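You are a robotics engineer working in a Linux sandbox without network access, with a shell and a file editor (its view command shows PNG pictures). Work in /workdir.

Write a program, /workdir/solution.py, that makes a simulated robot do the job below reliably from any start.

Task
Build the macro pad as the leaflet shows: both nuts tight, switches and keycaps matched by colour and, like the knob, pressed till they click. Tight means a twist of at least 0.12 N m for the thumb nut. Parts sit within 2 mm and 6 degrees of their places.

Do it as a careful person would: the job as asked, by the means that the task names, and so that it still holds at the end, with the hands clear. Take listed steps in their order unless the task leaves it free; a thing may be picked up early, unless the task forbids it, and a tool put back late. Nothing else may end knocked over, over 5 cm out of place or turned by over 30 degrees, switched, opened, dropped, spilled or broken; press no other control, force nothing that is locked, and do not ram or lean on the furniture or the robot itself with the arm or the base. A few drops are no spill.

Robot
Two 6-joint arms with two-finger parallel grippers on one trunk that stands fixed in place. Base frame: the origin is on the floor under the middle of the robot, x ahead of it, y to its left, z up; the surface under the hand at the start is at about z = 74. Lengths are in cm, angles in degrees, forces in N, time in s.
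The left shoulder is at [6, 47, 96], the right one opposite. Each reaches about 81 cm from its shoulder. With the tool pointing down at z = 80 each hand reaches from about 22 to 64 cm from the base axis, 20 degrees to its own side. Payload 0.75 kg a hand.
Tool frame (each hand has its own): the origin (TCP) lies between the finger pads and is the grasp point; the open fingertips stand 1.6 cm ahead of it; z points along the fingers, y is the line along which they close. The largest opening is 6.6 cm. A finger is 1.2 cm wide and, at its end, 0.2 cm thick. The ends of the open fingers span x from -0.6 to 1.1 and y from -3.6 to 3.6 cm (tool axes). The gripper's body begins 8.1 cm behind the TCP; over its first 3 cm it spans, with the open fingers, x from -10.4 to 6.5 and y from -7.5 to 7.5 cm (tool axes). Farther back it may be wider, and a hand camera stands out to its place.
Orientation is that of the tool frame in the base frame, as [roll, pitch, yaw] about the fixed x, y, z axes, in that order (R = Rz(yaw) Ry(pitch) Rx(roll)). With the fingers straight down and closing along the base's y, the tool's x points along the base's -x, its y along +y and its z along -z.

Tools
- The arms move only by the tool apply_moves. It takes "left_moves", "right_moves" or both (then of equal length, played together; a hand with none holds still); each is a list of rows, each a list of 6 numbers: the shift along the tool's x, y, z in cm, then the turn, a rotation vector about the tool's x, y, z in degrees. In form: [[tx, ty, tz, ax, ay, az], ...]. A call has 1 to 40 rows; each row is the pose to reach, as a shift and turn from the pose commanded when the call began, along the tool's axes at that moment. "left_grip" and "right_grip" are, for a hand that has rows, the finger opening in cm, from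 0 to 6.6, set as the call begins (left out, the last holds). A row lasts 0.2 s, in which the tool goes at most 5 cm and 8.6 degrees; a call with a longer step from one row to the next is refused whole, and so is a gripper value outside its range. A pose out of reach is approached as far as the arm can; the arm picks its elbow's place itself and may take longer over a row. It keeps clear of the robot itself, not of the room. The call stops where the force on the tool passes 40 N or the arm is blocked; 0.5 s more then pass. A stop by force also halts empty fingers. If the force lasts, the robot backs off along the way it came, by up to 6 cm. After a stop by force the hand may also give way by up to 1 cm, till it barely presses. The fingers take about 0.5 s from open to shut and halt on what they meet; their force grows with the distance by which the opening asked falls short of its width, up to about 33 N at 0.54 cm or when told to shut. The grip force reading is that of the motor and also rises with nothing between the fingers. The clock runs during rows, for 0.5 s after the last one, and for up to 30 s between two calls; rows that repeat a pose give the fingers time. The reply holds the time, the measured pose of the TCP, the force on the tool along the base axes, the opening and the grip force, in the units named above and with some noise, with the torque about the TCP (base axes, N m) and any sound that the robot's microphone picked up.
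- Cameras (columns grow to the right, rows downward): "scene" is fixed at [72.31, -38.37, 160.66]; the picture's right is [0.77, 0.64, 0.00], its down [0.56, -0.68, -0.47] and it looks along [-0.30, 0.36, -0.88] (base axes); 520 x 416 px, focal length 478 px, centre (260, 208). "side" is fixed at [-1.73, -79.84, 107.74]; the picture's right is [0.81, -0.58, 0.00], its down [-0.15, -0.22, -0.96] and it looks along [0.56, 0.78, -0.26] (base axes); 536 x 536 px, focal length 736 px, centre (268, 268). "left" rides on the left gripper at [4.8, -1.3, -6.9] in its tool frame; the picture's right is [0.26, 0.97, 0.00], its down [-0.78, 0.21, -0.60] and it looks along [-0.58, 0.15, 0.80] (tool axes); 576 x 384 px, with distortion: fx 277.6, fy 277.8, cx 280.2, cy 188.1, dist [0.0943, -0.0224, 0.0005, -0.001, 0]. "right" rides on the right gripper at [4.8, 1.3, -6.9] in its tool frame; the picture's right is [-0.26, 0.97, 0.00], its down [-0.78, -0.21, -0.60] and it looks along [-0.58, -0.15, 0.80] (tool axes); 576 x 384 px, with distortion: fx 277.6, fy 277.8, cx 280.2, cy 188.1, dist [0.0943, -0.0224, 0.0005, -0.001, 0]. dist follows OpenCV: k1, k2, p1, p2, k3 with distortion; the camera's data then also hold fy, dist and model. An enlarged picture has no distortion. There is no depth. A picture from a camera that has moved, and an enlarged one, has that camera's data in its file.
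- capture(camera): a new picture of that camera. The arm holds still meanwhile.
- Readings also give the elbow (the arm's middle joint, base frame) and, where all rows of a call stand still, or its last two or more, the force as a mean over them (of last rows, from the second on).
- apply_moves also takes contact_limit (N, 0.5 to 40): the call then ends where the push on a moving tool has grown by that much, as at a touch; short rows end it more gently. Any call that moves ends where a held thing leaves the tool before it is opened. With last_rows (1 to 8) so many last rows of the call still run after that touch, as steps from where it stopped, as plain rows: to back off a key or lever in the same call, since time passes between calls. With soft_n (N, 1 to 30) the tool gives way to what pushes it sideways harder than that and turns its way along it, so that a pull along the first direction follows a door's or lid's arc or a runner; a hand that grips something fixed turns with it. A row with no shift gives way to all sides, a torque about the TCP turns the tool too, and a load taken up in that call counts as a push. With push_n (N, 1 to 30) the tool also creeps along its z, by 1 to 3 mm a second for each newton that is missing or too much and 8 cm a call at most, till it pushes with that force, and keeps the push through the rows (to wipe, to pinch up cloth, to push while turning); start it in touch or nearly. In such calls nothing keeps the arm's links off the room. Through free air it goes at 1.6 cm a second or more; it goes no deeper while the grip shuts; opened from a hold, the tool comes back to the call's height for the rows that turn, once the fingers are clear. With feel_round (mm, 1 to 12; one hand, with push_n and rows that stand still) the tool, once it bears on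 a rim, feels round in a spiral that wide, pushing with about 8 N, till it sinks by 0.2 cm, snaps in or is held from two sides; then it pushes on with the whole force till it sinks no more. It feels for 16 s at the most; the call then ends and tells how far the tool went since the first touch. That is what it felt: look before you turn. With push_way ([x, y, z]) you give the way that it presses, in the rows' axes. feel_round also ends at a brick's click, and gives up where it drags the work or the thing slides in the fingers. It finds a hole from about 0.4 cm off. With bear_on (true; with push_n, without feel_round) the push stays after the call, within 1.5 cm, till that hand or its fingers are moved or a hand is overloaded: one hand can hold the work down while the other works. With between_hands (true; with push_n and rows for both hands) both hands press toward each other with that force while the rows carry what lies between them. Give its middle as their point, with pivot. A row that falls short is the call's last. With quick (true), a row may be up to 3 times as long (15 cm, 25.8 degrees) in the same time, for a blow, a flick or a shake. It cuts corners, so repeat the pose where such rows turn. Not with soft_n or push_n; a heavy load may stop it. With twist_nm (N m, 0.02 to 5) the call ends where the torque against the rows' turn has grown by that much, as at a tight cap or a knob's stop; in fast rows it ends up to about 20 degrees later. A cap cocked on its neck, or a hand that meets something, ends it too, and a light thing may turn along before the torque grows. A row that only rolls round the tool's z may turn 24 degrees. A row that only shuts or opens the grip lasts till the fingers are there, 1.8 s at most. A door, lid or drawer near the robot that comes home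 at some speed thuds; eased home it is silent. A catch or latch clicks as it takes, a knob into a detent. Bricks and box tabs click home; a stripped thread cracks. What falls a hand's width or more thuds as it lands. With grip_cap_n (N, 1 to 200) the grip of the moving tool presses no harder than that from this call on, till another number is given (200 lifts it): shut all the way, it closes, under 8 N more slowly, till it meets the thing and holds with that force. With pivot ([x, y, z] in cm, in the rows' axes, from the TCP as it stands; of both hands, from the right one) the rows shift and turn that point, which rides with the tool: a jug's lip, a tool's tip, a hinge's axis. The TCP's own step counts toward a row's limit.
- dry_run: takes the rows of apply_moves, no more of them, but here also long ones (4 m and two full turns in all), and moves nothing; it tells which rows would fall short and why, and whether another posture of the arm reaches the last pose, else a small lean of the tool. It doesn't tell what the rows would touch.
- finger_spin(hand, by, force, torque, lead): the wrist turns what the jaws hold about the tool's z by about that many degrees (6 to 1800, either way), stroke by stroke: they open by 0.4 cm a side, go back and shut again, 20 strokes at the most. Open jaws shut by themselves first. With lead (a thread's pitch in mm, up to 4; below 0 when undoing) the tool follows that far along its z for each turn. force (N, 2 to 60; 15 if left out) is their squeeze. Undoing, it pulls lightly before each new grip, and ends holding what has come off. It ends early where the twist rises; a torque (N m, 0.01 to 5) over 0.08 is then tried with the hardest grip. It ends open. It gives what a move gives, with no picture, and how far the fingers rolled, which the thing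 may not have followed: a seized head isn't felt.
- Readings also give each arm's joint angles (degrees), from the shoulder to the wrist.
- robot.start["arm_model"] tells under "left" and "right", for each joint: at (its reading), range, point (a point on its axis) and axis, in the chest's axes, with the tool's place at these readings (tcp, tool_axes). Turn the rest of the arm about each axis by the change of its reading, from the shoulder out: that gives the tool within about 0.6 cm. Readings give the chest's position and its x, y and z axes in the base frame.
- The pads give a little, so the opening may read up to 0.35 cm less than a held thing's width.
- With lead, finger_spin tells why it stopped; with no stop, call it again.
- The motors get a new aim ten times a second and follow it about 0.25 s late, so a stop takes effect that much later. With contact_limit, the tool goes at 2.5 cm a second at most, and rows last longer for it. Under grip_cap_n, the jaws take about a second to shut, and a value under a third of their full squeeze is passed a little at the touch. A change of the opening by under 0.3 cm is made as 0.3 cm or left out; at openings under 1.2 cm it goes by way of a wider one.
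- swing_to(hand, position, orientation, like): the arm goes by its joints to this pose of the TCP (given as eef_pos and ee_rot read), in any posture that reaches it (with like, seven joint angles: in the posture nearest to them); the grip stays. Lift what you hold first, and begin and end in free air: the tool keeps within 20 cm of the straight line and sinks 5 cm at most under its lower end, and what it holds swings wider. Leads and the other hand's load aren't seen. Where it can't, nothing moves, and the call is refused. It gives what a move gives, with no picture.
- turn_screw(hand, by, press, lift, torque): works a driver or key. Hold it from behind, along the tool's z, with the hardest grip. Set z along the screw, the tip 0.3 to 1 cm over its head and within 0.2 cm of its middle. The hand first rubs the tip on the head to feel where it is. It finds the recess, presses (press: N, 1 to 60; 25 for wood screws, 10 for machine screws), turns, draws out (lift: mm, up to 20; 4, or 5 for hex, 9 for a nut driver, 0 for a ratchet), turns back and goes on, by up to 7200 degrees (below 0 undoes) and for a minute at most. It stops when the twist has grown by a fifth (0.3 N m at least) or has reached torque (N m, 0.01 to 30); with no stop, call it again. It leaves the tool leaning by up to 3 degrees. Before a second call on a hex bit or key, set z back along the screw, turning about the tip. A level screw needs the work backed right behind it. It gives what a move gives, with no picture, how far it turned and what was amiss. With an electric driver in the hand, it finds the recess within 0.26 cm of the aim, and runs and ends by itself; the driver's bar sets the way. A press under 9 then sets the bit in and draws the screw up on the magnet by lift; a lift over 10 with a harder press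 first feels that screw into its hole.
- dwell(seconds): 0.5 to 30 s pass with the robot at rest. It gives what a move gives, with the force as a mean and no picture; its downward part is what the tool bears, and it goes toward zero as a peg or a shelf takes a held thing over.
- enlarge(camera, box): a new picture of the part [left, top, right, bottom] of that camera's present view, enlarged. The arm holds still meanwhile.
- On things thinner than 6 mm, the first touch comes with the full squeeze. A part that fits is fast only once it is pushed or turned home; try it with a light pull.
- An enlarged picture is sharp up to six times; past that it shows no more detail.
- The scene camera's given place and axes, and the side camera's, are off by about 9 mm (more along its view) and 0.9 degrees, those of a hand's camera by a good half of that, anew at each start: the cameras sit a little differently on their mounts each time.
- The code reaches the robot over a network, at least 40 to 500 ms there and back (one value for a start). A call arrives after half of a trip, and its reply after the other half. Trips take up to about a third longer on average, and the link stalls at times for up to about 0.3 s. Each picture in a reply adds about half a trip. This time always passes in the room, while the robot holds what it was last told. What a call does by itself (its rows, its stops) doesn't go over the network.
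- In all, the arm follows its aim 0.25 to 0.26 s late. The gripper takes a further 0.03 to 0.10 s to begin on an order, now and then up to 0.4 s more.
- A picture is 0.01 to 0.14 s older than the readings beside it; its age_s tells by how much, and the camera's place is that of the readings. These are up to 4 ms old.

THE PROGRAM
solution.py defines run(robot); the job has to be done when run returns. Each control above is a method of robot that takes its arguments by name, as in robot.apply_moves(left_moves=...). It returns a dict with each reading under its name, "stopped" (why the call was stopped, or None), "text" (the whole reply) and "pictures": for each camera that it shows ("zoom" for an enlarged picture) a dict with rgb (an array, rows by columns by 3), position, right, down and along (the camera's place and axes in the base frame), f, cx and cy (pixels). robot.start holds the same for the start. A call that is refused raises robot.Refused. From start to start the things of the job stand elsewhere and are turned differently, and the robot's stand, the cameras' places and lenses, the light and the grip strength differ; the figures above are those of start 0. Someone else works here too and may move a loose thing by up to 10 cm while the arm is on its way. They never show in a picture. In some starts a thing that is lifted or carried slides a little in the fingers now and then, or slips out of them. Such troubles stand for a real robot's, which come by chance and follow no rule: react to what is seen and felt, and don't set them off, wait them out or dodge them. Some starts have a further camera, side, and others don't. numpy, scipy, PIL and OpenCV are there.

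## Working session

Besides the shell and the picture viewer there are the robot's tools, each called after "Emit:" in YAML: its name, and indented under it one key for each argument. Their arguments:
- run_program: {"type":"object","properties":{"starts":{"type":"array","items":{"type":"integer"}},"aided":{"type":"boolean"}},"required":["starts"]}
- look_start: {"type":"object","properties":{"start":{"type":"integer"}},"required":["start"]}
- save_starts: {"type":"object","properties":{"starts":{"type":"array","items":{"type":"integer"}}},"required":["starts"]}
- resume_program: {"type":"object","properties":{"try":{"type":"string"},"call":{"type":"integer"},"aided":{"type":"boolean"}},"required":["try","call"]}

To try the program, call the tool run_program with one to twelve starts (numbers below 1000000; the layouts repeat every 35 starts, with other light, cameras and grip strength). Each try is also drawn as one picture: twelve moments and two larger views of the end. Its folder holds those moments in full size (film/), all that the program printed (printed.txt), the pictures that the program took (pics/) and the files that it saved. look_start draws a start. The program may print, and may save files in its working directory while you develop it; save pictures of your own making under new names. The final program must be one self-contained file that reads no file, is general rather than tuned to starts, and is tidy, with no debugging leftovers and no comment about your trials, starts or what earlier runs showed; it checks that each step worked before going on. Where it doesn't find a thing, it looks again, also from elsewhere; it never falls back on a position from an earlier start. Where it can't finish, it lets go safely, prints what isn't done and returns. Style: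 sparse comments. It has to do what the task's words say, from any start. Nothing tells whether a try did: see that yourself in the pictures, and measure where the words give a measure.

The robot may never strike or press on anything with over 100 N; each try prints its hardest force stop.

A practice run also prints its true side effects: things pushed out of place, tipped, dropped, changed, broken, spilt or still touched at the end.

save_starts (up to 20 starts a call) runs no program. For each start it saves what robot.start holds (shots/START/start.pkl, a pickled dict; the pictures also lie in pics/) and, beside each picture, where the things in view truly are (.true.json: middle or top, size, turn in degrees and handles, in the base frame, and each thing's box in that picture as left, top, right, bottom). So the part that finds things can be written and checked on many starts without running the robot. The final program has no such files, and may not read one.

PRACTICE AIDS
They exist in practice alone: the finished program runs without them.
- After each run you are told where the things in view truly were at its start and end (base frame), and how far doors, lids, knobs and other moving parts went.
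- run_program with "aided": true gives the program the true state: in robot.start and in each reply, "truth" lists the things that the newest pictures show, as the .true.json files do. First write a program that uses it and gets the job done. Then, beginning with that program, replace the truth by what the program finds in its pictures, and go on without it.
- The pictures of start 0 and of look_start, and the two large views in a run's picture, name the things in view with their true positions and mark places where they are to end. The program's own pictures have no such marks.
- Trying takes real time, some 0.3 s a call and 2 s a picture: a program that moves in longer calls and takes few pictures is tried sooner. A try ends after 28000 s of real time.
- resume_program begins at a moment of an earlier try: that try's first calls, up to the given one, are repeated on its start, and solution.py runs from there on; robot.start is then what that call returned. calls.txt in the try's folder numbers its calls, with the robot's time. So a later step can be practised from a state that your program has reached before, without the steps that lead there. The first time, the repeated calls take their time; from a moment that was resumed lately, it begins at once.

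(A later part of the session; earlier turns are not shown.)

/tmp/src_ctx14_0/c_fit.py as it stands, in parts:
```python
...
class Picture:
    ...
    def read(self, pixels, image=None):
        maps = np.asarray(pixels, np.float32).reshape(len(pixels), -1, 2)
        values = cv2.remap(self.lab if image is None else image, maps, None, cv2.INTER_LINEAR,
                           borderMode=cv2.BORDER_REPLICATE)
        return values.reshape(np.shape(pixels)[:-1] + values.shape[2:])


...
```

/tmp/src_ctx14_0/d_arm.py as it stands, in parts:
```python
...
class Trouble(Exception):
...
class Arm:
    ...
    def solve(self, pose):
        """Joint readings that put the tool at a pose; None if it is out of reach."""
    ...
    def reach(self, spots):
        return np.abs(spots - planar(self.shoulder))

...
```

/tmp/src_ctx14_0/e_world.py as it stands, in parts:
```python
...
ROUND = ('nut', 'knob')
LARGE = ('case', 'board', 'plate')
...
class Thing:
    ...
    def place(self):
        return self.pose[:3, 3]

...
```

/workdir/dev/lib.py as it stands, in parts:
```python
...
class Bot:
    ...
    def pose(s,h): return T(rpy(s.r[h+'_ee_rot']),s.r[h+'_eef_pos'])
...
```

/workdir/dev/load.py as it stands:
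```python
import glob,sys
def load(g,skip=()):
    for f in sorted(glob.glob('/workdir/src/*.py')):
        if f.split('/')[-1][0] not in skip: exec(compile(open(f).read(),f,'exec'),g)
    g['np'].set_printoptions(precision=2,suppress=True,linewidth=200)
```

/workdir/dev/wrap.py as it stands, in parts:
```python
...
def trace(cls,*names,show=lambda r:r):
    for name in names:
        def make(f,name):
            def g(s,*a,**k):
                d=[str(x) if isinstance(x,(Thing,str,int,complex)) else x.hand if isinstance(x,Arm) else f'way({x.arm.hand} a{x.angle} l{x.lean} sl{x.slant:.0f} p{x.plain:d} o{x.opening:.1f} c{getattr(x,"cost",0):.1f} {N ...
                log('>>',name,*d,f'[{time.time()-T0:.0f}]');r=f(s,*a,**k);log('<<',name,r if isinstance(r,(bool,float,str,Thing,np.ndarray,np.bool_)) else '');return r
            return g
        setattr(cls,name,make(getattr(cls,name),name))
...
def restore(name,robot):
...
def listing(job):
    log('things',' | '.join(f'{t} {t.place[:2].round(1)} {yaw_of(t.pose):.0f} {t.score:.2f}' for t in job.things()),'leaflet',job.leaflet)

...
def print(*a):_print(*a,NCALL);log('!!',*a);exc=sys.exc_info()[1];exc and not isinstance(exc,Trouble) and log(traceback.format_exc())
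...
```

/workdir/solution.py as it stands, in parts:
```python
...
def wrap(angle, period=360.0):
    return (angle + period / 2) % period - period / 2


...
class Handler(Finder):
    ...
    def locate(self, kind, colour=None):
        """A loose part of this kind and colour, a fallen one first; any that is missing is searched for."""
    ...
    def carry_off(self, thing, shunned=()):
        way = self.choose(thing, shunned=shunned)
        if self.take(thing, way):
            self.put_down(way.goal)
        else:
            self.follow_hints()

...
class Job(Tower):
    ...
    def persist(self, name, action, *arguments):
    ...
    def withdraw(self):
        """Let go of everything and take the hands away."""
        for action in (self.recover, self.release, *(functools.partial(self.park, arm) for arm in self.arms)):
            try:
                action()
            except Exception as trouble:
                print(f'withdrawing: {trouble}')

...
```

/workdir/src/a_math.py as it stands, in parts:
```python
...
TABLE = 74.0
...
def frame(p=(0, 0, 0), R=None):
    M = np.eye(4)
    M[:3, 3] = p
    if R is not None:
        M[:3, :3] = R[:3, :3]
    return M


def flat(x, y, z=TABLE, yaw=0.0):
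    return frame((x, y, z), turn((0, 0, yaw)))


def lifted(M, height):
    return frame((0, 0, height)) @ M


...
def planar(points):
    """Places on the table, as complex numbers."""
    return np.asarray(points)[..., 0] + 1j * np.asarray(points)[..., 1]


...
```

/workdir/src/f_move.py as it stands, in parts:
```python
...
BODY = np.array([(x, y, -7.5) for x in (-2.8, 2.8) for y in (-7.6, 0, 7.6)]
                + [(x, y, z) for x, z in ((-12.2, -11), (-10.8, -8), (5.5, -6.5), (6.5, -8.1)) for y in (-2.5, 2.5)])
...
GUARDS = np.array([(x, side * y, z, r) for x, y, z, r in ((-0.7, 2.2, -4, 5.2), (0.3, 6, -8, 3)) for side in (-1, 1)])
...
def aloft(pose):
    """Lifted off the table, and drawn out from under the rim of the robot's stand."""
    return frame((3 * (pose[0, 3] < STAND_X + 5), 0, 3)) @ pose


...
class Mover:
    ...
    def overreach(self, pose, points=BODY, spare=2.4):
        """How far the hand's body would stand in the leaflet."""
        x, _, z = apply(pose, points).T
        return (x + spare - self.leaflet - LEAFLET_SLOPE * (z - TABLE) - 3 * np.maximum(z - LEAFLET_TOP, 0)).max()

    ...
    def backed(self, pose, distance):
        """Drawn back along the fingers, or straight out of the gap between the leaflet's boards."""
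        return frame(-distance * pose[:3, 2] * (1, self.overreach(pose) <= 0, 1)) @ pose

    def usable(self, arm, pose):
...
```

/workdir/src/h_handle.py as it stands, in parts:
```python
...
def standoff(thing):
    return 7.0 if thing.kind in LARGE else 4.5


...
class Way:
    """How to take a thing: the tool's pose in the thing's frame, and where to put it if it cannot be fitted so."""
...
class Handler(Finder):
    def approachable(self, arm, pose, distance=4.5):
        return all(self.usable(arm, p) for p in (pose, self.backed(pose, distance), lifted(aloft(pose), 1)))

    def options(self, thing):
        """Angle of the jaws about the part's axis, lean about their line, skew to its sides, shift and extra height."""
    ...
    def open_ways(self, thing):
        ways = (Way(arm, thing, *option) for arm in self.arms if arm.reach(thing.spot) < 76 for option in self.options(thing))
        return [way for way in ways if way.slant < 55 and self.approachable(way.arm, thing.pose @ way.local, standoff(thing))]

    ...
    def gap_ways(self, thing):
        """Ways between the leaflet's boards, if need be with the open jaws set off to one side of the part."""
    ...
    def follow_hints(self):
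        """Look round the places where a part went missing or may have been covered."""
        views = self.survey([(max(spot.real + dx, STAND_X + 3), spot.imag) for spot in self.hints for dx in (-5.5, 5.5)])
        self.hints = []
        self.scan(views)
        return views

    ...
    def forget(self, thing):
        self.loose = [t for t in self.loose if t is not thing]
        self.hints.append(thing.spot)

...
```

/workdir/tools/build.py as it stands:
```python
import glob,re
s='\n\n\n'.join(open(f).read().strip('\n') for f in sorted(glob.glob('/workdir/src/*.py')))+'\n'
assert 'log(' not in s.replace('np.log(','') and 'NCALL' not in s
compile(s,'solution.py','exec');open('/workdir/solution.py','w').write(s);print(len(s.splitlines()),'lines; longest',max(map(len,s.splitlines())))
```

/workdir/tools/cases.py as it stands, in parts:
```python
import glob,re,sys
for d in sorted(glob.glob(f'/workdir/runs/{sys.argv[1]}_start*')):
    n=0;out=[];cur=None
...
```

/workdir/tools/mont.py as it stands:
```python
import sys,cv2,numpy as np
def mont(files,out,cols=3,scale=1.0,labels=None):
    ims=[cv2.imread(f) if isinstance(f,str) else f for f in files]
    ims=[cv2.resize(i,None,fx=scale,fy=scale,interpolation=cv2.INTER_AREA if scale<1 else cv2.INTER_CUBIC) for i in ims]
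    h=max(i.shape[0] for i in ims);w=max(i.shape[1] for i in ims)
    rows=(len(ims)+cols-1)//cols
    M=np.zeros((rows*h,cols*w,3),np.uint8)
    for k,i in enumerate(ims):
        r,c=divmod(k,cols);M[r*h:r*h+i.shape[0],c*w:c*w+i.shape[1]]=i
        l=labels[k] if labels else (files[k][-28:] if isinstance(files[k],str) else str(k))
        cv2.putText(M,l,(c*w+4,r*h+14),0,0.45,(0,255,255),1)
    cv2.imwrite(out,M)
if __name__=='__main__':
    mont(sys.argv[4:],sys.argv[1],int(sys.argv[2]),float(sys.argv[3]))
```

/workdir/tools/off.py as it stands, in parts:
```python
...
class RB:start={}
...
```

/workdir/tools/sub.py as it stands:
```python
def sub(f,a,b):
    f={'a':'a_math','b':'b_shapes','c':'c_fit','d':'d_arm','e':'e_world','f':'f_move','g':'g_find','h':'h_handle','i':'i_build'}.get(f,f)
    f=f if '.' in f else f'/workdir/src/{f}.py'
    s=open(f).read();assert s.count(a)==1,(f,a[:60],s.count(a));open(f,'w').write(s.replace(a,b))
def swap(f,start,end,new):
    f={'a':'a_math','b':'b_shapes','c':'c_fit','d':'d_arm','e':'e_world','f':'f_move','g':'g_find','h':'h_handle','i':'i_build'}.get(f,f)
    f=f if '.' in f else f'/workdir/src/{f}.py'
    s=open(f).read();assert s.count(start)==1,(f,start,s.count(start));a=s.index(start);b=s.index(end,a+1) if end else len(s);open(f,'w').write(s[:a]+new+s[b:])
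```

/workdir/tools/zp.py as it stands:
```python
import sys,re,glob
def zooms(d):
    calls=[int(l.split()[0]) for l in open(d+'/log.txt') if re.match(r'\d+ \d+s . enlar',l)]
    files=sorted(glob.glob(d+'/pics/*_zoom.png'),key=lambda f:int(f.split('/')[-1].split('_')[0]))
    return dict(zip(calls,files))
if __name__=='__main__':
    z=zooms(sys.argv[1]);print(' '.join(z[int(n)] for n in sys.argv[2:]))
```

```bash
cd /workdir; grep -ho "leaflet [0-9.]*" runs/0[456]*/log.txt | sort | uniq -c | awk '{printf "%s:%s ",$3,$1}'; echo; cat > /tmp/cov.py <<'E'
exec(open('/workdir/tools/off.py').read())
import sys
from multiprocessing import Pool
job=restore(glob.glob('runs/039_start83/*_s15.pkl')[0],RB())
job.loose=[];kind=sys.argv[1];job.leaflet=float(sys.argv[2])
def cell(xy):
    n=0
    for yaw in ((0,) if kind in ROUND else range(0,90,10)):
        t=Thing(kind,flat(*xy,TABLE,yaw),'pink');n+=bool(job.open_ways(t))
    return n*9 if kind in ROUND else n
xs=np.arange(job.leaflet+1,51,-1.5);ys=np.arange(48,-42,-3)
with Pool(8) as p:r=np.array(p.map(cell,[(x,y) for x in xs for y in ys])).reshape(len(xs),-1)
print('      '+''.join(f'{y:4d}' for y in ys))
for x,row in zip(xs,r):print(f'{x:5.1f} '+''.join('   .' if v==9 else f'{v:4d}' for v in row))
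E
nproc; time python /tmp/cov.py cap 63.75; python /tmp/cov.py cap 68; python /tmp/cov.py cap 59;python /tmp/cov.py knob 63.75
```

```text
57.75:2 58.0:3 58.25:4 58.5:13 58.75:10 59.0:4 59.25:4 59.5:5 59.75:3 60.0:2 60.25:4 61.0:1 61.25:1 61.5:2 61.75:1 62.0:3 62.75:3 63.0:9 63.25:2 63.5:5 63.75:6 64.0:3 64.25:1 64.5:4 65.0:1 
2
        48  45  42  39  36  33  30  27  24  21  18  15  12   9   6   3   0  -3  -6  -9 -12 -15 -18 -21 -24 -27 -30 -33 -36 -39
 64.8    .   .   .   .   .   .   .   .   .   .   .   .   8   8   7   0   0   0   7   8   8   .   .   .   .   .   .   .   .   .
 63.2    .   .   .   .   .   .   .   .   .   .   .   .   .   .   .   6   0   6   .   .   .   .   .   .   .   .   .   .   .   .
 61.8    .   .   .   .   .   .   .   .   .   .   .   .   .   .   .   .   0   .   .   .   .   .   .   .   .   .   .   .   .   .
 60.2    .   .   .   .   .   .   .   .   .   .   .   .   .   .   .   .   8   .   .   .   .   .   .   .   .   .   .   .   .   .
 58.8    .   .   .   .   .   .   .   .   .   .   .   .   .   .   .   .   .   .   .   .   .   .   .   .   .   .   .   .   .   .
 57.2    .   .   .   .   .   .   .   .   .   .   .   .   .   .   .   .   .   .   .   .   .   .   .   .   .   .   .   .   .   .
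 55.8    .   .   .   .   .   .   .   .   .   .   .   .   .   .   .   .   .   .   .   .   .   .   .   .   .   .   .   .   .   .
 54.2    .   .   .   .   .   .   .   .   .   .   .   .   .   .   .   .   .   .   .   .   .   .   .   .   .   .   .   .   .   .
 52.8    .   .   .   .   .   .   .   .   .   .   .   .   .   .   .   .   .   .   .   .   .   .   .   .   .   .   .   .   .   .
 51.2    .   .   .   .   .   .   .   .   .   .   .   .   .   .   .   .   .   .   .   .   .   .   .   .   .   .   .   .   .   .
        48  45  42  39  36  33  30  27  24  21  18  15  12   9   6   3   0  -3  -6  -9 -12 -15 -18 -21 -24 -27 -30 -33 -36 -39
 69.0    .   .   .   .   .   .   .   .   .   .   .   .   7   0   0   0   0   0   0   0   7   .   .   .   .   .   .   .   .   .
 67.5    .   .   .   .   .   .   .   .   .   .   .   .   .   5   0   0   0   0   0   5   .   .   .   .   .   .   .   .   .   .
 66.0    .   .   .   .   .   .   .   .   .   .   .   .   .   .   0   0   0   0   0   .   .   .   .   .   .   .   .   .   .   .
 64.5    .   .   .   .   .   .   .   .   .   .   .   .   .   .   8   0   0   0   8   .   .   .   .   .   .   .   .   .   .   .
 63.0    .   .   .   .   .   .   .   .   .   .   .   .   .   .   .   7   0   7   .   .   .   .   .   .   .   .   .   .   .   .
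 61.5    .   .   .   .   .   .   .   .   .   .   .   .   .   .   .   .   0   .   .   .   .   .   .   .   .   .   .   .   .   .
 60.0    .   .   .   .   .   .   .   .   .   .   .   .   .   .   .   .   8   .   .   .   .   .   .   .   .   .   .   .   .   .
 58.5    .   .   .   .   .   .   .   .   .   .   .   .   .   .   .   .   .   .   .   .   .   .   .   .   .   .   .   .   .   .
 57.0    .   .   .   .   .   .   .   .   .   .   .   .   .   .   .   .   .   .   .   .   .   .   .   .   .   .   .   .   .   .
 55.5    .   .   .   .   .   .   .   .   .   .   .   .   .   .   .   .   .   .   .   .   .   .   .   .   .   .   .   .   .   .
 54.0    .   .   .   .   .   .   .   .   .   .   .   .   .   .   .   .   .   .   .   .   .   .   .   .   .   .   .   .   .   .
 52.5    .   .   .   .   .   .   .   .   .   .   .   .   .   .   .   .   .   .   .   .   .   .   .   .   .   .   .   .   .   .
        48  45  42  39  36  33  30  27  24  21  18  15  12   9   6   3   0  -3  -6  -9 -12 -15 -18 -21 -24 -27 -30 -33 -36 -39
 60.0    8   8   .   8   8   8   8   .   .   .   .   .   .   8   8   7   8   7   8   8   .   .   .   .   .   .   8   8   7   8
 58.5    .   .   .   .   .   .   .   .   .   .   .   .   .   .   .   .   .   .   .   .   .   .   .   .   .   .   .   .   .   .
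 57.0    .   .   .   .   .   .   .   .   .   .   .   .   .   .   .   .   .   .   .   .   .   .   .   .   .   .   .   .   .   .
 55.5    .   .   .   .   .   .   .   .   .   .   .   .   .   .   .   .   .   .   .   .   .   .   .   .   .   .   .   .   .   .
 54.0    .   .   .   .   .   .   .   .   .   .   .   .   .   .   .   .   .   .   .   .   .   .   .   .   .   .   .   .   .   .
 52.5    .   .   .   .   .   .   .   .   .   .   .   .   .   .   .   .   .   .   .   .   .   .   .   .   .   .   .   .   .   .
        48  45  42  39  36  33  30  27  24  21  18  15  12   9   6   3   0  -3  -6  -9 -12 -15 -18 -21 -24 -27 -30 -33 -36 -39
 64.8    .   .   .   .   .   .   .   .   .   .   .   .   .   .   .   0   0   0   .   .   .   .   .   .   .   .   .   .   .   .
 63.2    .   .   .   .   .   .   .   .   .   .   .   .   .   .   .   .   0   .   .   .   .   .   .   .   .   .   .   .   .   .
 61.8    .   .   .   .   .   .   .   .   .   .   .   .   .   .   .   .   0   .   .   .   .   .   .   .   .   .   .   .   .   .
 60.2    .   .   .   .   .   .   .   .   .   .   .   .   .   .   .   .   .   .   .   .   .   .   .   .   .   .   .   .   .   .
 58.8    .   .   .   .   .   .   .   .   .   .   .   .   .   .   .   .   .   .   .   .   .   .   .   .   .   .   .   .   .   .
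 57.2    .   .   .   .   .   .   .   .   .   .   .   .   .   .   .   .   .   .   .   .   .   .   .   .   .   .   .   .   .   .
 55.8    .   .   .   .   .   .   .   .   .   .   .   .   .   .   .   .   .   .   .   .   .   .   .   .   .   .   .   .   .   .
 54.2    .   .   .   .   .   .   .   .   .   .   .   .   .   .   .   .   .   .   .   .   .   .   .   .   .   .   .   .   .   .
 52.8    .   .   .   .   .   .   .   .   .   .   .   .   .   .   .   .   .   .   .   .   .   .   .   .   .   .   .   .   .   .
 51.2    .   .   .   .   .   .   .   .   .   .   .   .   .   .   .   .   .   .   .   .   .   .   .   .   .   .   .   .   .   .
real	0m32.608s
user	1m3.043s
sys	0m0.152s
```

```bash
cd /workdir; cat > /tmp/t17.py <<'E'
exec(open('/workdir/tools/off.py').read())
job=restore(glob.glob('runs/039_start83/*_s15.pkl')[0],RB());job.loose=[];job.leaflet=90
arm=job.helper
for off in (0,15,25,35):
  out=[]
  for lean in (30,35,40,45,49,53,56,60,65):
    best=(0,None)
    for R in np.arange(62,82,0.25):
        p=planar(arm.shoulder)+R*np.exp(1j*np.radians(38));t=Thing('cap',flat(p.real,p.imag,TABLE,38+off),'pink')
        w=Way(arm,t,0,lean)
        if job.approachable(arm,t.pose@w.local):best=(R,arm.solve(t.pose@w.local)[[1,2,4]].round())
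    out.append(f'{lean}:{best[0]} {best[1]}')
  print(off,' | '.join(out))
E
python /tmp/t17.py; grep -h "take.*l\(45\|5[0-9]\|60\) " runs/0[456]*/log.txt | sed 's/.*take //; s/ c[0-9.]* .*//' | awk '{print $(NF-6), $(NF-5), $(NF-3)}' | sort | uniq -c | sort -rn | head -30
```

```text
0 30:69.0 [67. 40. 42.] | 35:70.25 [67. 42. 35.] | 40:71.25 [67. 45. 27.] | 45:72.25 [67. 47. 20.] | 49:0 None | 53:0 None | 56:0 None | 60:0 None | 65:0 None
15 30:68.5 [67. 41. 43.] | 35:69.75 [67. 42. 37.] | 40:70.75 [67. 45. 31.] | 45:71.5 [67. 48. 25.] | 49:72.0 [67. 50. 20.] | 53:0 None | 56:0 None | 60:0 None | 65:0 None
25 30:67.75 [67. 41. 46.] | 35:68.75 [67. 43. 41.] | 40:69.75 [67. 45. 36.] | 45:70.5 [67. 47. 32.] | 49:71.0 [67. 49. 29.] | 53:0 None | 56:0 None | 60:0 None | 65:0 None
35 30:66.75 [67. 41. 51.] | 35:67.75 [67. 42. 47.] | 40:68.5 [67. 44. 43.] | 45:69.0 [67. 47. 40.] | 49:69.25 [67. 49. 38.] | 53:0 None | 56:0 None | 60:0 None | 65:0 None
     52 knob way(left l54
     33 cap way(right l45
     21 knob way(right l45
     21 knob way(left l60
     16 switch way(right l-108
     13 cap way(left l45
     11 switch way(left l120
      9 switch way(left l114
      9 knob way(right l52
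      8 switch way(left l54
      7 switch way(left l-24
      6 switch way(right l45
      6 switch way(left l132
      5 switch way(right l-126
      5 knob way(right l60
      5 cap way(left l60
      4 switch way(right l120
      4 switch way(left l45
      4 switch way(left l-12
      3 switch way(left l138
      3 knob way(right l56
      2 switch way(right l53
      2 switch way(right l132
      2 switch way(right l-90
      2 switch way(left l156
      2 switch way(left l102
      2 nut way(left l54
      2 knob way(left l45
      2 cap way(left l132
      1 switch way(right l126
```

```bash
cd /workdir; python - <<'E'
import pickle
s=pickle.load(open('shots/13/start.pkl','rb'))
m=s['arm_model']['right']
for k,v in m.items():print(k,v)
E
cat > /tmp/t18.py <<'E'
exec(open('/workdir/tools/off.py').read())
e=[]
for f in sorted(glob.glob('runs/0[56]*_start*/*_s1.pkl')):
    job=restore(f,RB());job.loose=[];job.leaflet=90;row=[]
    for arm in job.arms:
        best=0
        for R in np.arange(66,78,0.25):
            b=38*(1 if arm.hand=='right' else -1);p=planar(arm.shoulder)+R*np.exp(1j*np.radians(b));t=Thing('cap',flat(p.real,p.imag,TABLE,b+10),'pink')
            if job.approachable(arm,t.pose@Way(arm,t,0,45).local):best=R
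        row.append(best)
    e.append(row)
e=np.array(e);print(len(e),np.percentile(e,[0,10,50,90,100]),np.percentile(e.max(1),[0,10,50,90,100]))
far=[]
for f in sorted(glob.glob('runs/0[3456]*_start*/*_s1.pkl')):
    try:job=restore(f,RB())
    except Exception:continue
    for t in job.loose:
        r=min(a.reach(t.spot) for a in job.arms)
        if r>67 and t.score>0.64:far.append((int(f.split('start')[1].split('/')[0])%35,str(t),round(r),tuple(t.place[:2].round().astype(int).tolist()),round(job.leaflet)))
seen={}
for x in far:seen[x[:2]]=x
for x in sorted(seen.values(),key=lambda x:-x[2]):print(x)
E
python /tmp/t18.py
```

```text
at [52.2, 17.66, 0.0, 71.27, -0.01, 92.34, 51.78]
range [[-175.0, 175.0], [-104.0, 70.0], [0.0, 0.0], [2.0, 178.0], [-175.0, 175.0], [-105.0, 126.0], [-175.0, 175.0]]
point [[6.0, -47.0, -4.8], [6.0, -47.0, 0.0], [6.0, -47.0, 0.0], [15.06, -35.33, 26.78], [27.31, -19.52, 27.15], [33.44, -11.62, 27.34], [33.3, -11.81, 16.87]]
axis [[0.0, 0.0, 1.0], [-0.7902, 0.6129, 0.0], [0.0, 0.0, 0.0], [-0.7902, 0.6129, 0.0], [0.6128, 0.79, 0.0187], [-0.7902, 0.6129, -0.0002], [-0.0133, -0.0176, -0.9998]]
slides [False, False, False, False, False, False, False]
tcp [33.18, -11.97, 7.37]
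tool_axes [[-0.9999, -0.0065, 0.0126], [-0.0067, 0.9998, -0.0175], [-0.0125, -0.0175, -0.9998]]
src/f_move.py:62:        if q is None or q[1] > 67.5 or q[2] < 36 or q[4] < 12 or np.any(np.abs(q[3::2]) > (100, 160)) or self.overreach(pose) > 0:
src/d_arm.py:8:LOWEST, HIGHEST = np.array([-120, -95, 22, -135, 8, -168.0]), np.array([120, 69.4, 165, 135, 120, 168.0])
48 [71.75 71.75 72.   72.   72.25] [71.75 72.   72.   72.   72.25]
(15, 'knob', 72, (72, -17), 64)
(13, 'pink cap', 72, (61, 0), 64)
(19, 'knob', 72, (69, -13), 59)
(34, 'green cap', 71, (61, -2), 64)
(22, 'knob', 71, (69, -16), 58)
(4, 'blue cap', 70, (62, -5), 63)
(11, 'yellow cap', 70, (59, 1), 63)
(3, 'orange cap', 69, (59, 3), 63)
(15, 'purple switch', 69, (59, -4), 64)
(6, 'orange cap', 69, (61, -5), 64)
(7, 'orange cap', 69, (59, -4), 64)
(11, 'knob', 69, (69, -18), 63)
(26, 'purple switch', 69, (60, -5), 64)
(3, 'knob', 68, (65, -13), 63)
(4, 'pink cap', 68, (59, 4), 63)
(2, 'pink cap', 68, (56, -1), 59)
(5, 'orange cap', 68, (57, 2), 60)
(7, 'yellow switch', 68, (59, 5), 64)
(10, 'knob', 68, (62, -9), 59)
(10, 'green cap', 68, (56, 1), 59)
(12, 'pink cap', 68, (57, -2), 62)
(13, 'orange cap', 68, (60, 5), 64)
(14, 'purple switch', 68, (56, 1), 59)
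(16, 'pink cap', 68, (55, 0), 58)
(11, 'orange cap', 67, (57, -3), 63)
(11, 'yellow switch', 67, (55, 1), 63)
(13, 'green cap', 67, (62, -10), 64)
(18, 'pink cap', 67, (56, 2), 60)
(28, 'purple switch', 67, (57, 3), 64)
(32, 'purple cap', 67, (55, 0), 60)
```

```bash
cd /workdir; cat > /tmp/e14e.py <<'E'
from sub import sub
sub('f', """    def usable(self, arm, pose):
        q = arm.solve(pose)
        if q is None or q[1] > 67.5 or q[2] < 36 or q[4] < 12 or np.any(np.abs(q[3::2]) > (100, 160)) or self.overreach(pose) > 0:
            return False
""", """    def usable(self, arm, pose, stretch=False):
        q = arm.solve(pose)
        if q is None or q[1] > 67.5 + 1.5 * stretch or q[2] < 36 or q[4] < 12 or np.any(np.abs(q[3::2]) > (100, 160)):
            return False
""")
sub('f', """        return np.all(clearance > np.r_[GUARDS[:, 3], [0.3] * len(BODY)]) and z.min() > TABLE + 1.5
""", """        return np.all(clearance > np.r_[GUARDS[:, 3], [0.3] * len(BODY)]) and z.min() > TABLE + 1.5 and self.overreach(pose) <= 0
""")
sub('h', """    def approachable(self, arm, pose, distance=4.5):
        return all(self.usable(arm, p) for p in (pose, self.backed(pose, distance), lifted(aloft(pose), 1)))
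""", """    def approachable(self, arm, pose, distance=4.5, stretch=False):
        return all(self.usable(arm, p, stretch) for p in (pose, self.backed(pose, distance), lifted(aloft(pose), 1)))
""")
sub('h', """    def options(self, thing):""", """    def options(self, thing, stretch=False):""")
sub('h', """                leans, spares = (*leans, 53, -30), (0, 0.2, 0.4)
""", """                leans, spares = (*leans, 53, -30), (0, 0.2, 0.4)
            elif stretch:
                leans, spares, skews = (40, 45, 49), (0, 0.2, 0.4), (*skews, *1.4 * np.array(skews[3:]))
""")
sub('h', """    def open_ways(self, thing):
        ways = (Way(arm, thing, *option) for arm in self.arms if arm.reach(thing.spot) < 76 for option in self.options(thing))
        return [way for way in ways if way.slant < 55 and self.approachable(way.arm, thing.pose @ way.local, standoff(thing))]
""", """    def open_ways(self, thing, stretch=False):
        arms = [arm for arm in self.arms if arm.reach(thing.spot) < 76]
        ways = (Way(arm, thing, *option) for arm in arms for option in self.options(thing, stretch))
        return [w for w in ways if w.slant < 55 and self.approachable(w.arm, thing.pose @ w.local, standoff(thing), stretch)]
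""")
sub('h', """            ways = self.gap_ways(thing)
""", """            ways = self.gap_ways(thing)
        ways = ways or self.open_ways(thing, stretch=True)
""")
sub('h', """                    return way
        raise Trouble(f'no way to take the {thing}')
""", """                    return way
        if thing.kind not in LARGE:
            self.forget(thing)
            self.follow_hints()
        raise Trouble(f'no way to take the {thing}')
""")
E
PYTHONPATH=tools python /tmp/e14e.py; cat > /tmp/cov.py <<'E'
exec(open('/workdir/tools/off.py').read())
import sys
from multiprocessing import Pool
job=restore(glob.glob('runs/039_start83/*_s15.pkl')[0],RB())
job.loose=[];kind=sys.argv[1];job.leaflet=float(sys.argv[2])
def cell(xy):
    n=0
    for yaw in ((0,) if kind in ROUND else range(0,90,10)):
        t=Thing(kind,flat(*xy,TABLE,yaw),'pink');n+=bool(job.open_ways(t) or job.open_ways(t,True))
    return n*9 if kind in ROUND else n
xs=np.arange(65,59.9,-0.5);ys=np.arange(8,-9,-1)
with Pool(2) as p:r=np.array(p.map(cell,[(x,y) for x in xs for y in ys])).reshape(len(xs),-1)
print('      '+''.join(f'{y:4d}' for y in ys))
for x,row in zip(xs,r):print(f'{x:5.1f} '+''.join('   .' if v==9 else f'{v:4d}' for v in row))
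E
python /tmp/cov.py cap 63.75;python /tmp/cov.py switch 63.75
```

```text
         8   7   6   5   4   3   2   1   0  -1  -2  -3  -4  -5  -6  -7  -8
 65.0    .   .   .   .   .   6   0   0   0   0   0   3   .   .   .   .   .
 64.5    .   .   .   .   .   .   5   0   0   0   3   .   .   .   .   .   .
 64.0    .   .   .   .   .   .   8   0   0   0   7   .   .   .   .   .   .
 63.5    .   .   .   .   .   .   .   7   0   5   .   .   .   .   .   .   .
 63.0    .   .   .   .   .   .   .   .   5   .   .   .   .   .   .   .   .
 62.5    .   .   .   .   .   .   .   .   .   .   .   .   .   .   .   .   .
 62.0    .   .   .   .   .   .   .   .   .   .   .   .   .   .   .   .   .
 61.5    .   .   .   .   .   .   .   .   .   .   .   .   .   .   .   .   .
 61.0    .   .   .   .   .   .   .   .   .   .   .   .   .   .   .   .   .
 60.5    .   .   .   .   .   .   .   .   .   .   .   .   .   .   .   .   .
 60.0    .   .   .   .   .   .   .   .   .   .   .   .   .   .   .   .   .
         8   7   6   5   4   3   2   1   0  -1  -2  -3  -4  -5  -6  -7  -8
 65.0    .   .   .   .   .   6   0   0   0   0   0   3   .   .   .   .   .
 64.5    .   .   .   .   .   .   5   0   0   0   4   .   .   .   .   .   .
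 64.0    .   .   .   .   .   .   8   1   0   0   7   .   .   .   .   .   .
 63.5    .   .   .   .   .   .   .   7   0   5   .   .   .   .   .   .   .
 63.0    .   .   .   .   .   .   .   .   6   .   .   .   .   .   .   .   .
 62.5    .   .   .   .   .   .   .   .   .   .   .   .   .   .   .   .   .
 62.0    .   .   .   .   .   .   .   .   .   .   .   .   .   .   .   .   .
 61.5    .   .   .   .   .   .   .   .   .   .   .   .   .   .   .   .   .
 61.0    .   .   .   .   .   .   .   .   .   .   .   .   .   .   .   .   .
 60.5    .   .   .   .   .   .   .   .   .   .   .   .   .   .   .   .   .
 60.0    .   .   .   .   .   .   .   .   .   .   .   .   .   .   .   .   .
```

```bash
cd /workdir; cat > /tmp/sweep.py <<'E'
exec(open('/workdir/tools/off.py').read())
from multiprocessing import Pool
files={}
for f in sorted(glob.glob('runs/0[456]*_start*/*_s1.pkl')):
    if '150' not in f:files[int(f.split('start')[1].split('/')[0])%35]=f
def one(k):
    job=restore(files[k],RB());rng=np.random.default_rng(k);L=job.leaflet;out=[]
    for t in list(job.loose):
        if t.score<0.64 and t.kind not in LARGE:continue
        pose=t.pose;n=[];s=0
        easy=len(job.open_ways(t))>12
        for _ in range(0 if easy else 12):
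            job.leaflet=L+rng.uniform(-.75,.5);t.pose=frame((*rng.uniform(-.7,.7,2),0))@pose@flat(0,0,0,rng.uniform(-4,4))
            w=len(job.open_ways(t));n.append(w)
            if not w:s+=not job.open_ways(t,True)
        t.pose=pose;job.leaflet=L
        if n and min(n)<2:out.append(f'L{k} {t} {t.place[:2].round(1)} leaflet {L} ways {sorted(n)} none-even-stretched {s}')
    return out
print(len(files))
with Pool(2) as p:
    for o in p.map(one,sorted(files)):
        for l in o:print(l)
E
time python /tmp/sweep.py
```

```text
35
L11 knob [ 68.7 -17.7] leaflet 63.0 ways [0, 0, 0, 0, 0, 0, 0, 0, 0, 0, 1, 1] none-even-stretched 2
L13 pink cap [61.3 -0.5] leaflet 63.75 ways [0, 0, 0, 0, 0, 0, 0, 1, 1, 1, 1, 1] none-even-stretched 0
L15 knob [ 71.8 -17.5] leaflet 63.5 ways [0, 0, 0, 0, 0, 0, 0, 0, 0, 0, 0, 0] none-even-stretched 12
L19 pink cap [60.3 -8.8] leaflet 58.75 ways [1, 2, 2, 2, 2, 2, 2, 2, 2, 2, 2, 2] none-even-stretched 0
L19 knob [ 69.1 -12.6] leaflet 58.75 ways [0, 0, 0, 0, 0, 0, 0, 0, 0, 0, 0, 0] none-even-stretched 12
L22 knob [ 69.3 -16. ] leaflet 58.5 ways [0, 0, 0, 0, 0, 0, 0, 0, 0, 0, 0, 0] none-even-stretched 12
L25 knob [ 63.8 -14.8] leaflet 58.25 ways [0, 0, 0, 0, 0, 0, 0, 0, 0, 0, 0, 0] none-even-stretched 0
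L34 green cap [60.6 -1.7] leaflet 64.5 ways [1, 1, 2, 2, 2, 2, 2, 2, 2, 2, 2, 3] none-even-stretched 0
real	0m27.260s
user	0m48.158s
sys	0m0.105s
```

```bash
cd /workdir; cat > dev/fartest.py <<'E'
import sys; sys.path.insert(0,'/workdir/dev')
from load import load; load(globals()); exec(open('/workdir/dev/wrap.py').read())
trace(Job,'take','put_down','persist','recover')
def run(robot):
    job=Job(robot);job.persist('find',job.find_all);listing(job)
    t=max((t for t in job.loose if t.kind=='cap'),key=lambda t:min(a.reach(t.spot) for a in job.arms))
    plain=job.open_ways
    print(t,t.place,'plain',len(plain(t)),'stretch',len(plain(t,True)))
    def forced(thing,stretch=False):
        if thing is not t:return plain(thing,stretch)
        if not stretch:return []
        w=plain(thing,True);return [x for x in w if x.arm.solve(t.pose@x.local)[1]>68.2] or w
    job.open_ways=forced;job.gap_ways=lambda t:[]
    def go(again):
        job.carry_off(job.locate('cap',t.colour))
    job.persist('far',go)
    print('now at',[x.place for x in job.loose if str(x)==str(t)])
    job.withdraw()
E
cp dev/fartest.py solution.py
```

```text
(no output)
```

Emit:
run_program:
  starts: [258,223,83,244]

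```text
start 258: the program ran to its end; ended at 205 s after 97 calls; force stops 0; side effects: none; picture: runs/062_start258/film.png
truly, at the start (base frame, cm): macro pad case middle [52.6, 12.8, 75.6], turned -85.0 degrees; circuit board middle [38.4, 23.9, 75.3], turned -78.0 degrees; switch plate middle [54.0, 33.0, 75.5], turned -97.0 degrees; thumb nut middle [44.0, 11.3, 74.5], turned -20.0 degrees; thumb nut middle [32.4, 15.1, 74.5], turned -146.0 degrees; pad switch middle [36.6, 12.9, 74.8], turned -159.0 degrees; pad switch middle [41.2, -2.6, 74.8], turned -18.0 degrees; pad switch middle [40.6, -14.2, 74.8], turned -87.0 degrees; pad switch middle [37.8, -9.0, 74.8], turned -62.0 degrees; pad switch middle [35.9, 5.5, 74.8], turned -1.0 degrees; pad switch middle [41.0, 3.4, 74.8], turned 109.0 degrees; pad switch middle [46.6, -14.6, 74.8], turned -40.0 degrees; pad keycap middle [53.9, -0.8, 74.6], turned 152.0 degrees; pad keycap middle [53.2, -5.5, 74.6], turned -109.0 degrees; pad keycap middle [49.0, -0.8, 74.6], turned -116.0 degrees; pad keycap middle [55.6, -20.4, 74.6], turned -146.0 degrees
truly, at the end (base frame, cm): macro pad case middle [52.6, 12.8, 75.6], turned -85.0 degrees; circuit board middle [38.4, 23.9, 75.3], turned -78.0 degrees; switch plate middle [54.0, 33.0, 75.5], turned -97.0 degrees; thumb nut middle [44.0, 11.3, 74.5], turned -20.0 degrees; thumb nut middle [32.4, 15.1, 74.5], turned -146.0 degrees; pad switch middle [36.6, 12.9, 74.8], turned -159.0 degrees; pad switch middle [41.2, -2.6, 74.8], turned -18.0 degrees; pad switch middle [40.6, -14.2, 74.8], turned -87.0 degrees; pad switch middle [37.8, -9.0, 74.8], turned -62.0 degrees; pad switch middle [35.9, 5.5, 74.8], turned -1.0 degrees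; pad switch middle [41.0, 3.4, 74.8], turned 109.0 degrees; pad switch middle [46.6, -14.6, 74.8], turned -40.0 degrees; pad keycap middle [53.9, -0.8, 74.6], turned 152.0 degrees; pad keycap middle [53.2, -5.5, 74.6], turned -109.0 degrees; pad keycap middle [49.0, -0.8, 74.6], turned -116.0 degrees; pad keycap middle [55.6, -20.4, 74.6], turned -146.0 degrees
pink cap [61.14 -0.59 74.  ] plain 1 stretch 25 [77]
now at [array([30.03,  2.06, 74.  ])] [93]

start 223: the program ran to its end; ended at 204 s after 104 calls; force stops 0; side effects: none; picture: runs/062_start223/film.png
truly, at the start (base frame, cm): macro pad case middle [52.6, 12.8, 75.6], turned -85.0 degrees; circuit board middle [38.4, 23.9, 75.3], turned -78.0 degrees; switch plate middle [54.0, 33.0, 75.5], turned -97.0 degrees; thumb nut middle [44.0, 11.3, 74.5], turned -20.0 degrees; thumb nut middle [32.4, 15.2, 74.5], turned -146.0 degrees; pad switch middle [36.6, 12.9, 74.8], turned -159.0 degrees; pad switch middle [41.2, -2.5, 74.8], turned -18.0 degrees; pad switch middle [40.6, -14.2, 74.8], turned -87.0 degrees; pad switch middle [37.8, -9.0, 74.8], turned -62.0 degrees; pad switch middle [35.9, 5.5, 74.8], turned -1.0 degrees; pad switch middle [41.0, 3.4, 74.8], turned 109.0 degrees; pad switch middle [46.6, -14.6, 74.8], turned -40.0 degrees; pad keycap middle [53.9, -0.7, 74.6], turned 152.0 degrees; pad keycap middle [53.2, -5.5, 74.6], turned -109.0 degrees; pad keycap middle [49.0, -0.7, 74.6], turned -116.0 degrees; pad keycap middle [55.6, -20.4, 74.6], turned -146.0 degrees
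truly, at the end (base frame, cm): macro pad case middle [52.6, 12.8, 75.6], turned -85.0 degrees; circuit board middle [38.4, 23.9, 75.3], turned -78.0 degrees; switch plate middle [54.0, 33.0, 75.5], turned -97.0 degrees; thumb nut middle [44.0, 11.3, 74.5], turned -20.0 degrees; thumb nut middle [32.4, 15.2, 74.5], turned -146.0 degrees; pad switch middle [36.6, 12.9, 74.8], turned -159.0 degrees; pad switch middle [41.2, -2.5, 74.8], turned -18.0 degrees; pad switch middle [40.6, -14.2, 74.8], turned -87.0 degrees; pad switch middle [37.8, -9.0, 74.8], turned -62.0 degrees; pad switch middle [35.9, 5.5, 74.8], turned -1.0 degrees; pad switch middle [41.0, 3.4, 74.8], turned 109.0 degrees; pad switch middle [46.6, -14.6, 74.8], turned -40.0 degrees; pad keycap middle [53.9, -0.7, 74.6], turned 152.0 degrees; pad keycap middle [53.2, -5.5, 74.6], turned -109.0 degrees; pad keycap middle [49.0, -0.7, 74.6], turned -116.0 degrees; pad keycap middle [55.6, -20.4, 74.6], turned -146.0 degrees
pink cap [61.29 -0.47 74.  ] plain 0 stretch 20 [77]
now at [array([45.25, 15.77, 74.  ])] [100]

start 83: the program ran to its end; ended at 179 s after 98 calls; force stops 0; side effects: none; picture: runs/062_start83/film.png
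truly, at the start (base frame, cm): macro pad case middle [52.6, 12.8, 75.6], turned -85.0 degrees; circuit board middle [38.4, 23.9, 75.3], turned -78.0 degrees; switch plate middle [54.0, 33.0, 75.5], turned -97.0 degrees; thumb nut middle [44.0, 11.3, 74.5], turned -20.0 degrees; thumb nut middle [32.4, 15.2, 74.5], turned -146.0 degrees; pad switch middle [36.6, 12.9, 74.8], turned -159.0 degrees; pad switch middle [41.2, -2.5, 74.8], turned -18.0 degrees; pad switch middle [40.6, -14.2, 74.8], turned -87.0 degrees; pad switch middle [37.8, -9.0, 74.8], turned -62.0 degrees; pad switch middle [35.9, 5.5, 74.8], turned -1.0 degrees; pad switch middle [41.0, 3.4, 74.8], turned 109.0 degrees; pad switch middle [46.6, -14.6, 74.8], turned -40.0 degrees; pad keycap middle [53.9, -0.7, 74.6], turned 152.0 degrees; pad keycap middle [53.2, -5.5, 74.6], turned -109.0 degrees; pad keycap middle [49.0, -0.7, 74.6], turned -116.0 degrees; pad keycap middle [55.6, -20.4, 74.6], turned -146.0 degrees
truly, at the end (base frame, cm): macro pad case middle [52.6, 12.8, 75.6], turned -85.0 degrees; circuit board middle [38.4, 23.9, 75.3], turned -78.0 degrees; switch plate middle [54.0, 33.0, 75.5], turned -97.0 degrees; thumb nut middle [44.0, 11.3, 74.5], turned -20.0 degrees; thumb nut middle [32.4, 15.2, 74.5], turned -146.0 degrees; pad switch middle [36.6, 12.9, 74.8], turned -159.0 degrees; pad switch middle [41.2, -2.5, 74.8], turned -18.0 degrees; pad switch middle [40.6, -14.2, 74.8], turned -87.0 degrees; pad switch middle [37.8, -9.0, 74.8], turned -62.0 degrees; pad switch middle [35.9, 5.5, 74.8], turned -1.0 degrees; pad switch middle [41.0, 3.4, 74.8], turned 109.0 degrees; pad switch middle [46.6, -14.6, 74.8], turned -40.0 degrees; pad keycap middle [53.9, -0.7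, 74.6], turned 152.0 degrees; pad keycap middle [53.2, -5.5, 74.6], turned -109.0 degrees; pad keycap middle [49.0, -0.7, 74.6], turned -116.0 degrees; pad keycap middle [55.6, -20.4, 74.6], turned -146.0 degrees
pink cap [61.2  -0.57 74.01] plain 1 stretch 24 [77]
now at [array([40.2 ,  9.16, 74.  ])] [94]

start 244: the program ran to its end; ended at 188 s after 104 calls; force stops 0; side effects: none; picture: runs/062_start244/film.png
truly, at the start (base frame, cm): macro pad case middle [55.8, 10.4, 75.6], turned 101.0 degrees; circuit board middle [37.6, 21.0, 75.3], turned 11.0 degrees; switch plate middle [58.2, 31.1, 75.5], turned -82.0 degrees; thumb nut middle [47.9, 9.3, 74.5], turned 150.0 degrees; thumb nut middle [44.4, -4.6, 74.5], turned -11.0 degrees; pad switch middle [42.7, 9.5, 74.8], turned 1.0 degrees; pad switch middle [37.6, 2.3, 74.8], turned -96.0 degrees; pad switch middle [36.4, -13.5, 74.8], turned 175.0 degrees; pad switch middle [27.5, -14.1, 74.8], turned -96.0 degrees; pad switch middle [44.0, 2.5, 74.8], turned -87.0 degrees; pad switch middle [43.5, -11.4, 74.8], turned -120.0 degrees; pad switch middle [37.4, -8.3, 74.8], turned -85.0 degrees; pad keycap middle [50.1, -5.0, 74.6], turned 142.0 degrees; pad keycap middle [52.3, -10.6, 74.6], turned -52.0 degrees; pad keycap middle [45.7, -18.2, 74.6], turned -81.0 degrees; pad keycap middle [59.7, -27.0, 74.6], turned -86.0 degrees
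truly, at the end (base frame, cm): macro pad case middle [55.8, 10.4, 75.6], turned 101.0 degrees; circuit board middle [37.6, 21.0, 75.3], turned 11.0 degrees; switch plate middle [58.2, 31.1, 75.5], turned -82.0 degrees; thumb nut middle [47.9, 9.3, 74.5], turned 150.0 degrees; thumb nut middle [44.4, -4.6, 74.5], turned -11.0 degrees; pad switch middle [42.7, 9.5, 74.8], turned 1.0 degrees; pad switch middle [37.6, 2.3, 74.8], turned -96.0 degrees; pad switch middle [36.4, -13.5, 74.8], turned 175.0 degrees; pad switch middle [27.5, -14.1, 74.8], turned -96.0 degrees; pad switch middle [44.0, 2.5, 74.8], turned -87.0 degrees; pad switch middle [43.5, -11.4, 74.8], turned -120.0 degrees; pad switch middle [37.4, -8.3, 74.8], turned -85.0 degrees; pad keycap middle [50.1, -5.0, 74.6], turned 142.0 degrees; pad keycap middle [52.3, -10.6, 74.6], turned -52.0 degrees; pad keycap middle [45.7, -18.2, 74.6], turned -81.0 degrees; pad keycap middle [59.7, -27.0, 74.6], turned -86.0 degrees
green cap [60.59 -1.51 74.  ] plain 2 stretch 34 [77]
now at [array([42.32, 14.49, 74.  ])] [100]
```

```bash
cd /workdir; python tools/build.py; cat > tools/ends.py <<'E'
# python tools/ends.py NNN out : last hand-camera close-up of each try
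import sys,glob,cv2,numpy as np
ims=[]
for d in sorted(glob.glob(f'/workdir/runs/{sys.argv[1]}_start*')):
    f=sorted(glob.glob(d+'/pics/*_zoom.png'),key=lambda f:int(f.split('/')[-1].split('_')[0]))[-1]
    a=cv2.resize(cv2.imread(f),(360,240),interpolation=cv2.INTER_AREA)
    e=cv2.imread(glob.glob(d+'/film/11_*.png')[0]);h=cv2.cvtColor(e,cv2.COLOR_BGR2HSV).astype(float)
    m=cv2.blur(np.float32((h[...,1]>90)&(h[...,0]>100)&(h[...,0]<175)),(35,35));m[:,400:]=0;m[:120]=0
    y,x=np.unravel_index(m.argmax(),m.shape);y=int(np.clip(y,45,354));x=max(x,45)
    b=cv2.resize(e[y-45:y+45,x-45:x+45],(240,240),interpolation=cv2.INTER_CUBIC)
    im=np.hstack([a,b]);cv2.putText(im,d.split('start')[1],(4,20),0,.7,(0,0,0),4);cv2.putText(im,d.split('start')[1],(4,20),0,.7,(255,255,255),1);ims.append(im)
ims+=[ims[0]*0]*(-len(ims)%3)
cv2.imwrite(sys.argv[2],np.vstack([np.hstack(ims[k:k+3]) for k in range(0,len(ims),3)]))
E
python tools/ends.py 061 /tmp/ends061.png
```

```text
2136 lines; longest 134
```

View /tmp/ends061.png

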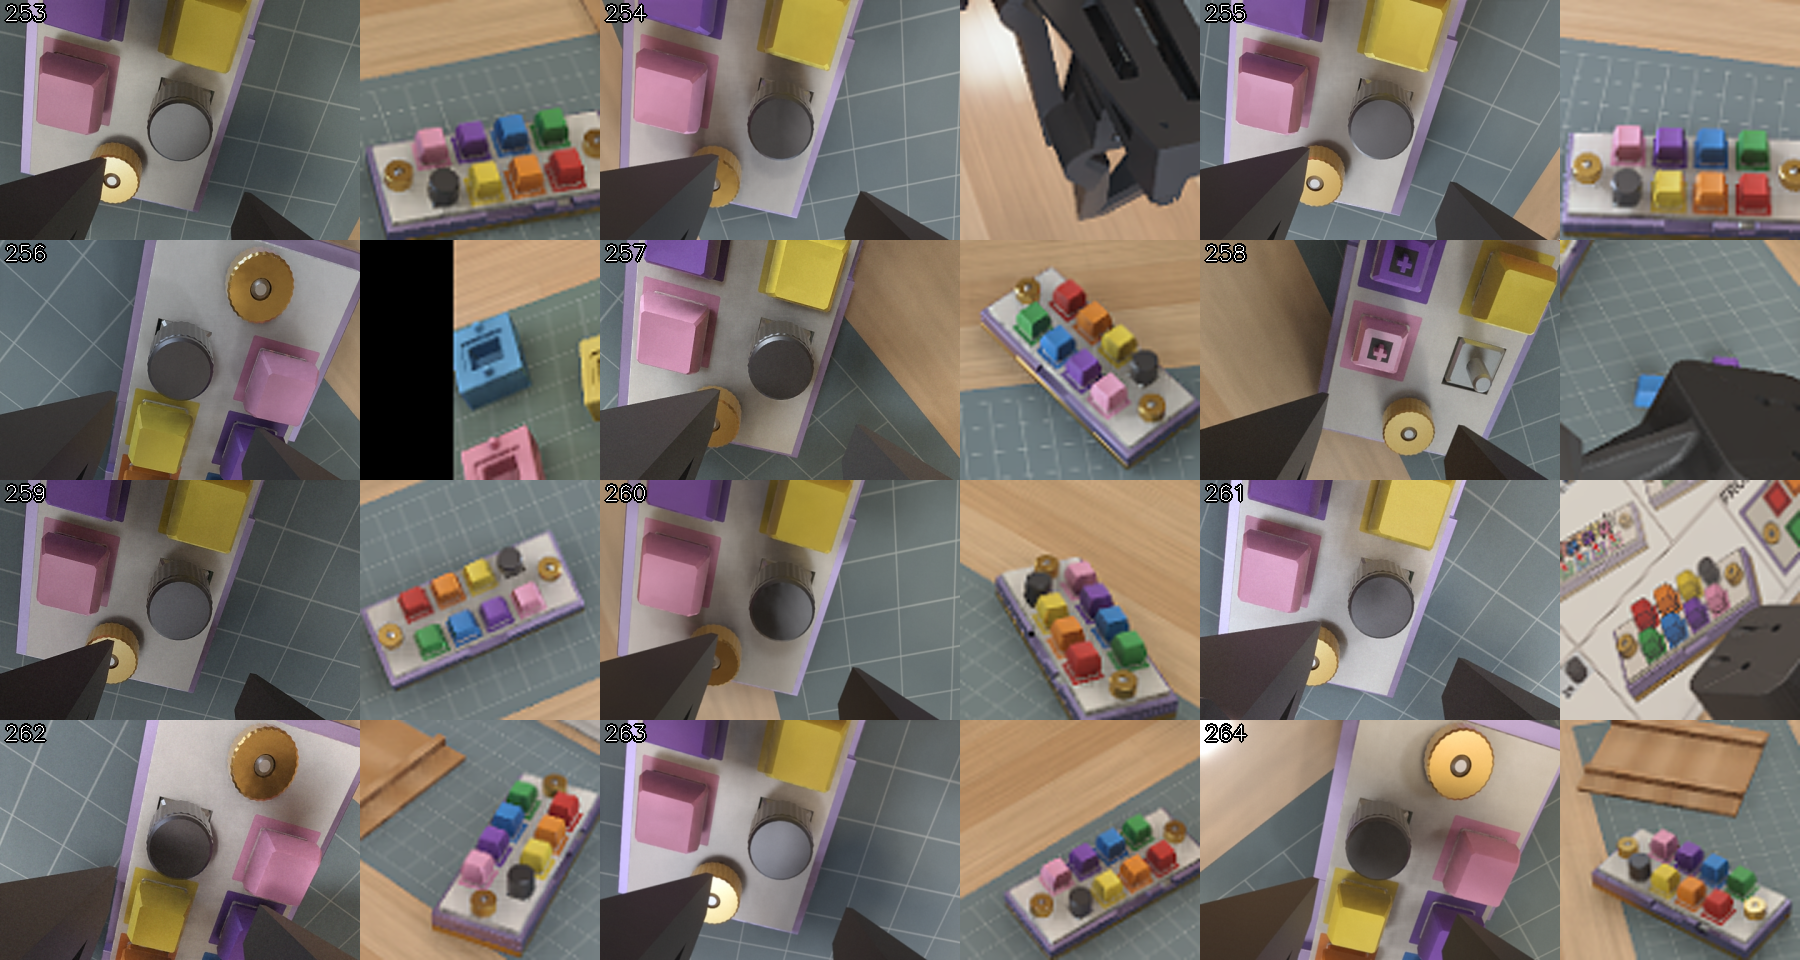

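```bash
cd /workdir; python tools/mont.py /tmp/m2.png 3 1 runs/061_start254/film/11_*.png runs/061_start256/film/11_*.png runs/061_start261/film/11_*.png
```

```text
(no output)
```

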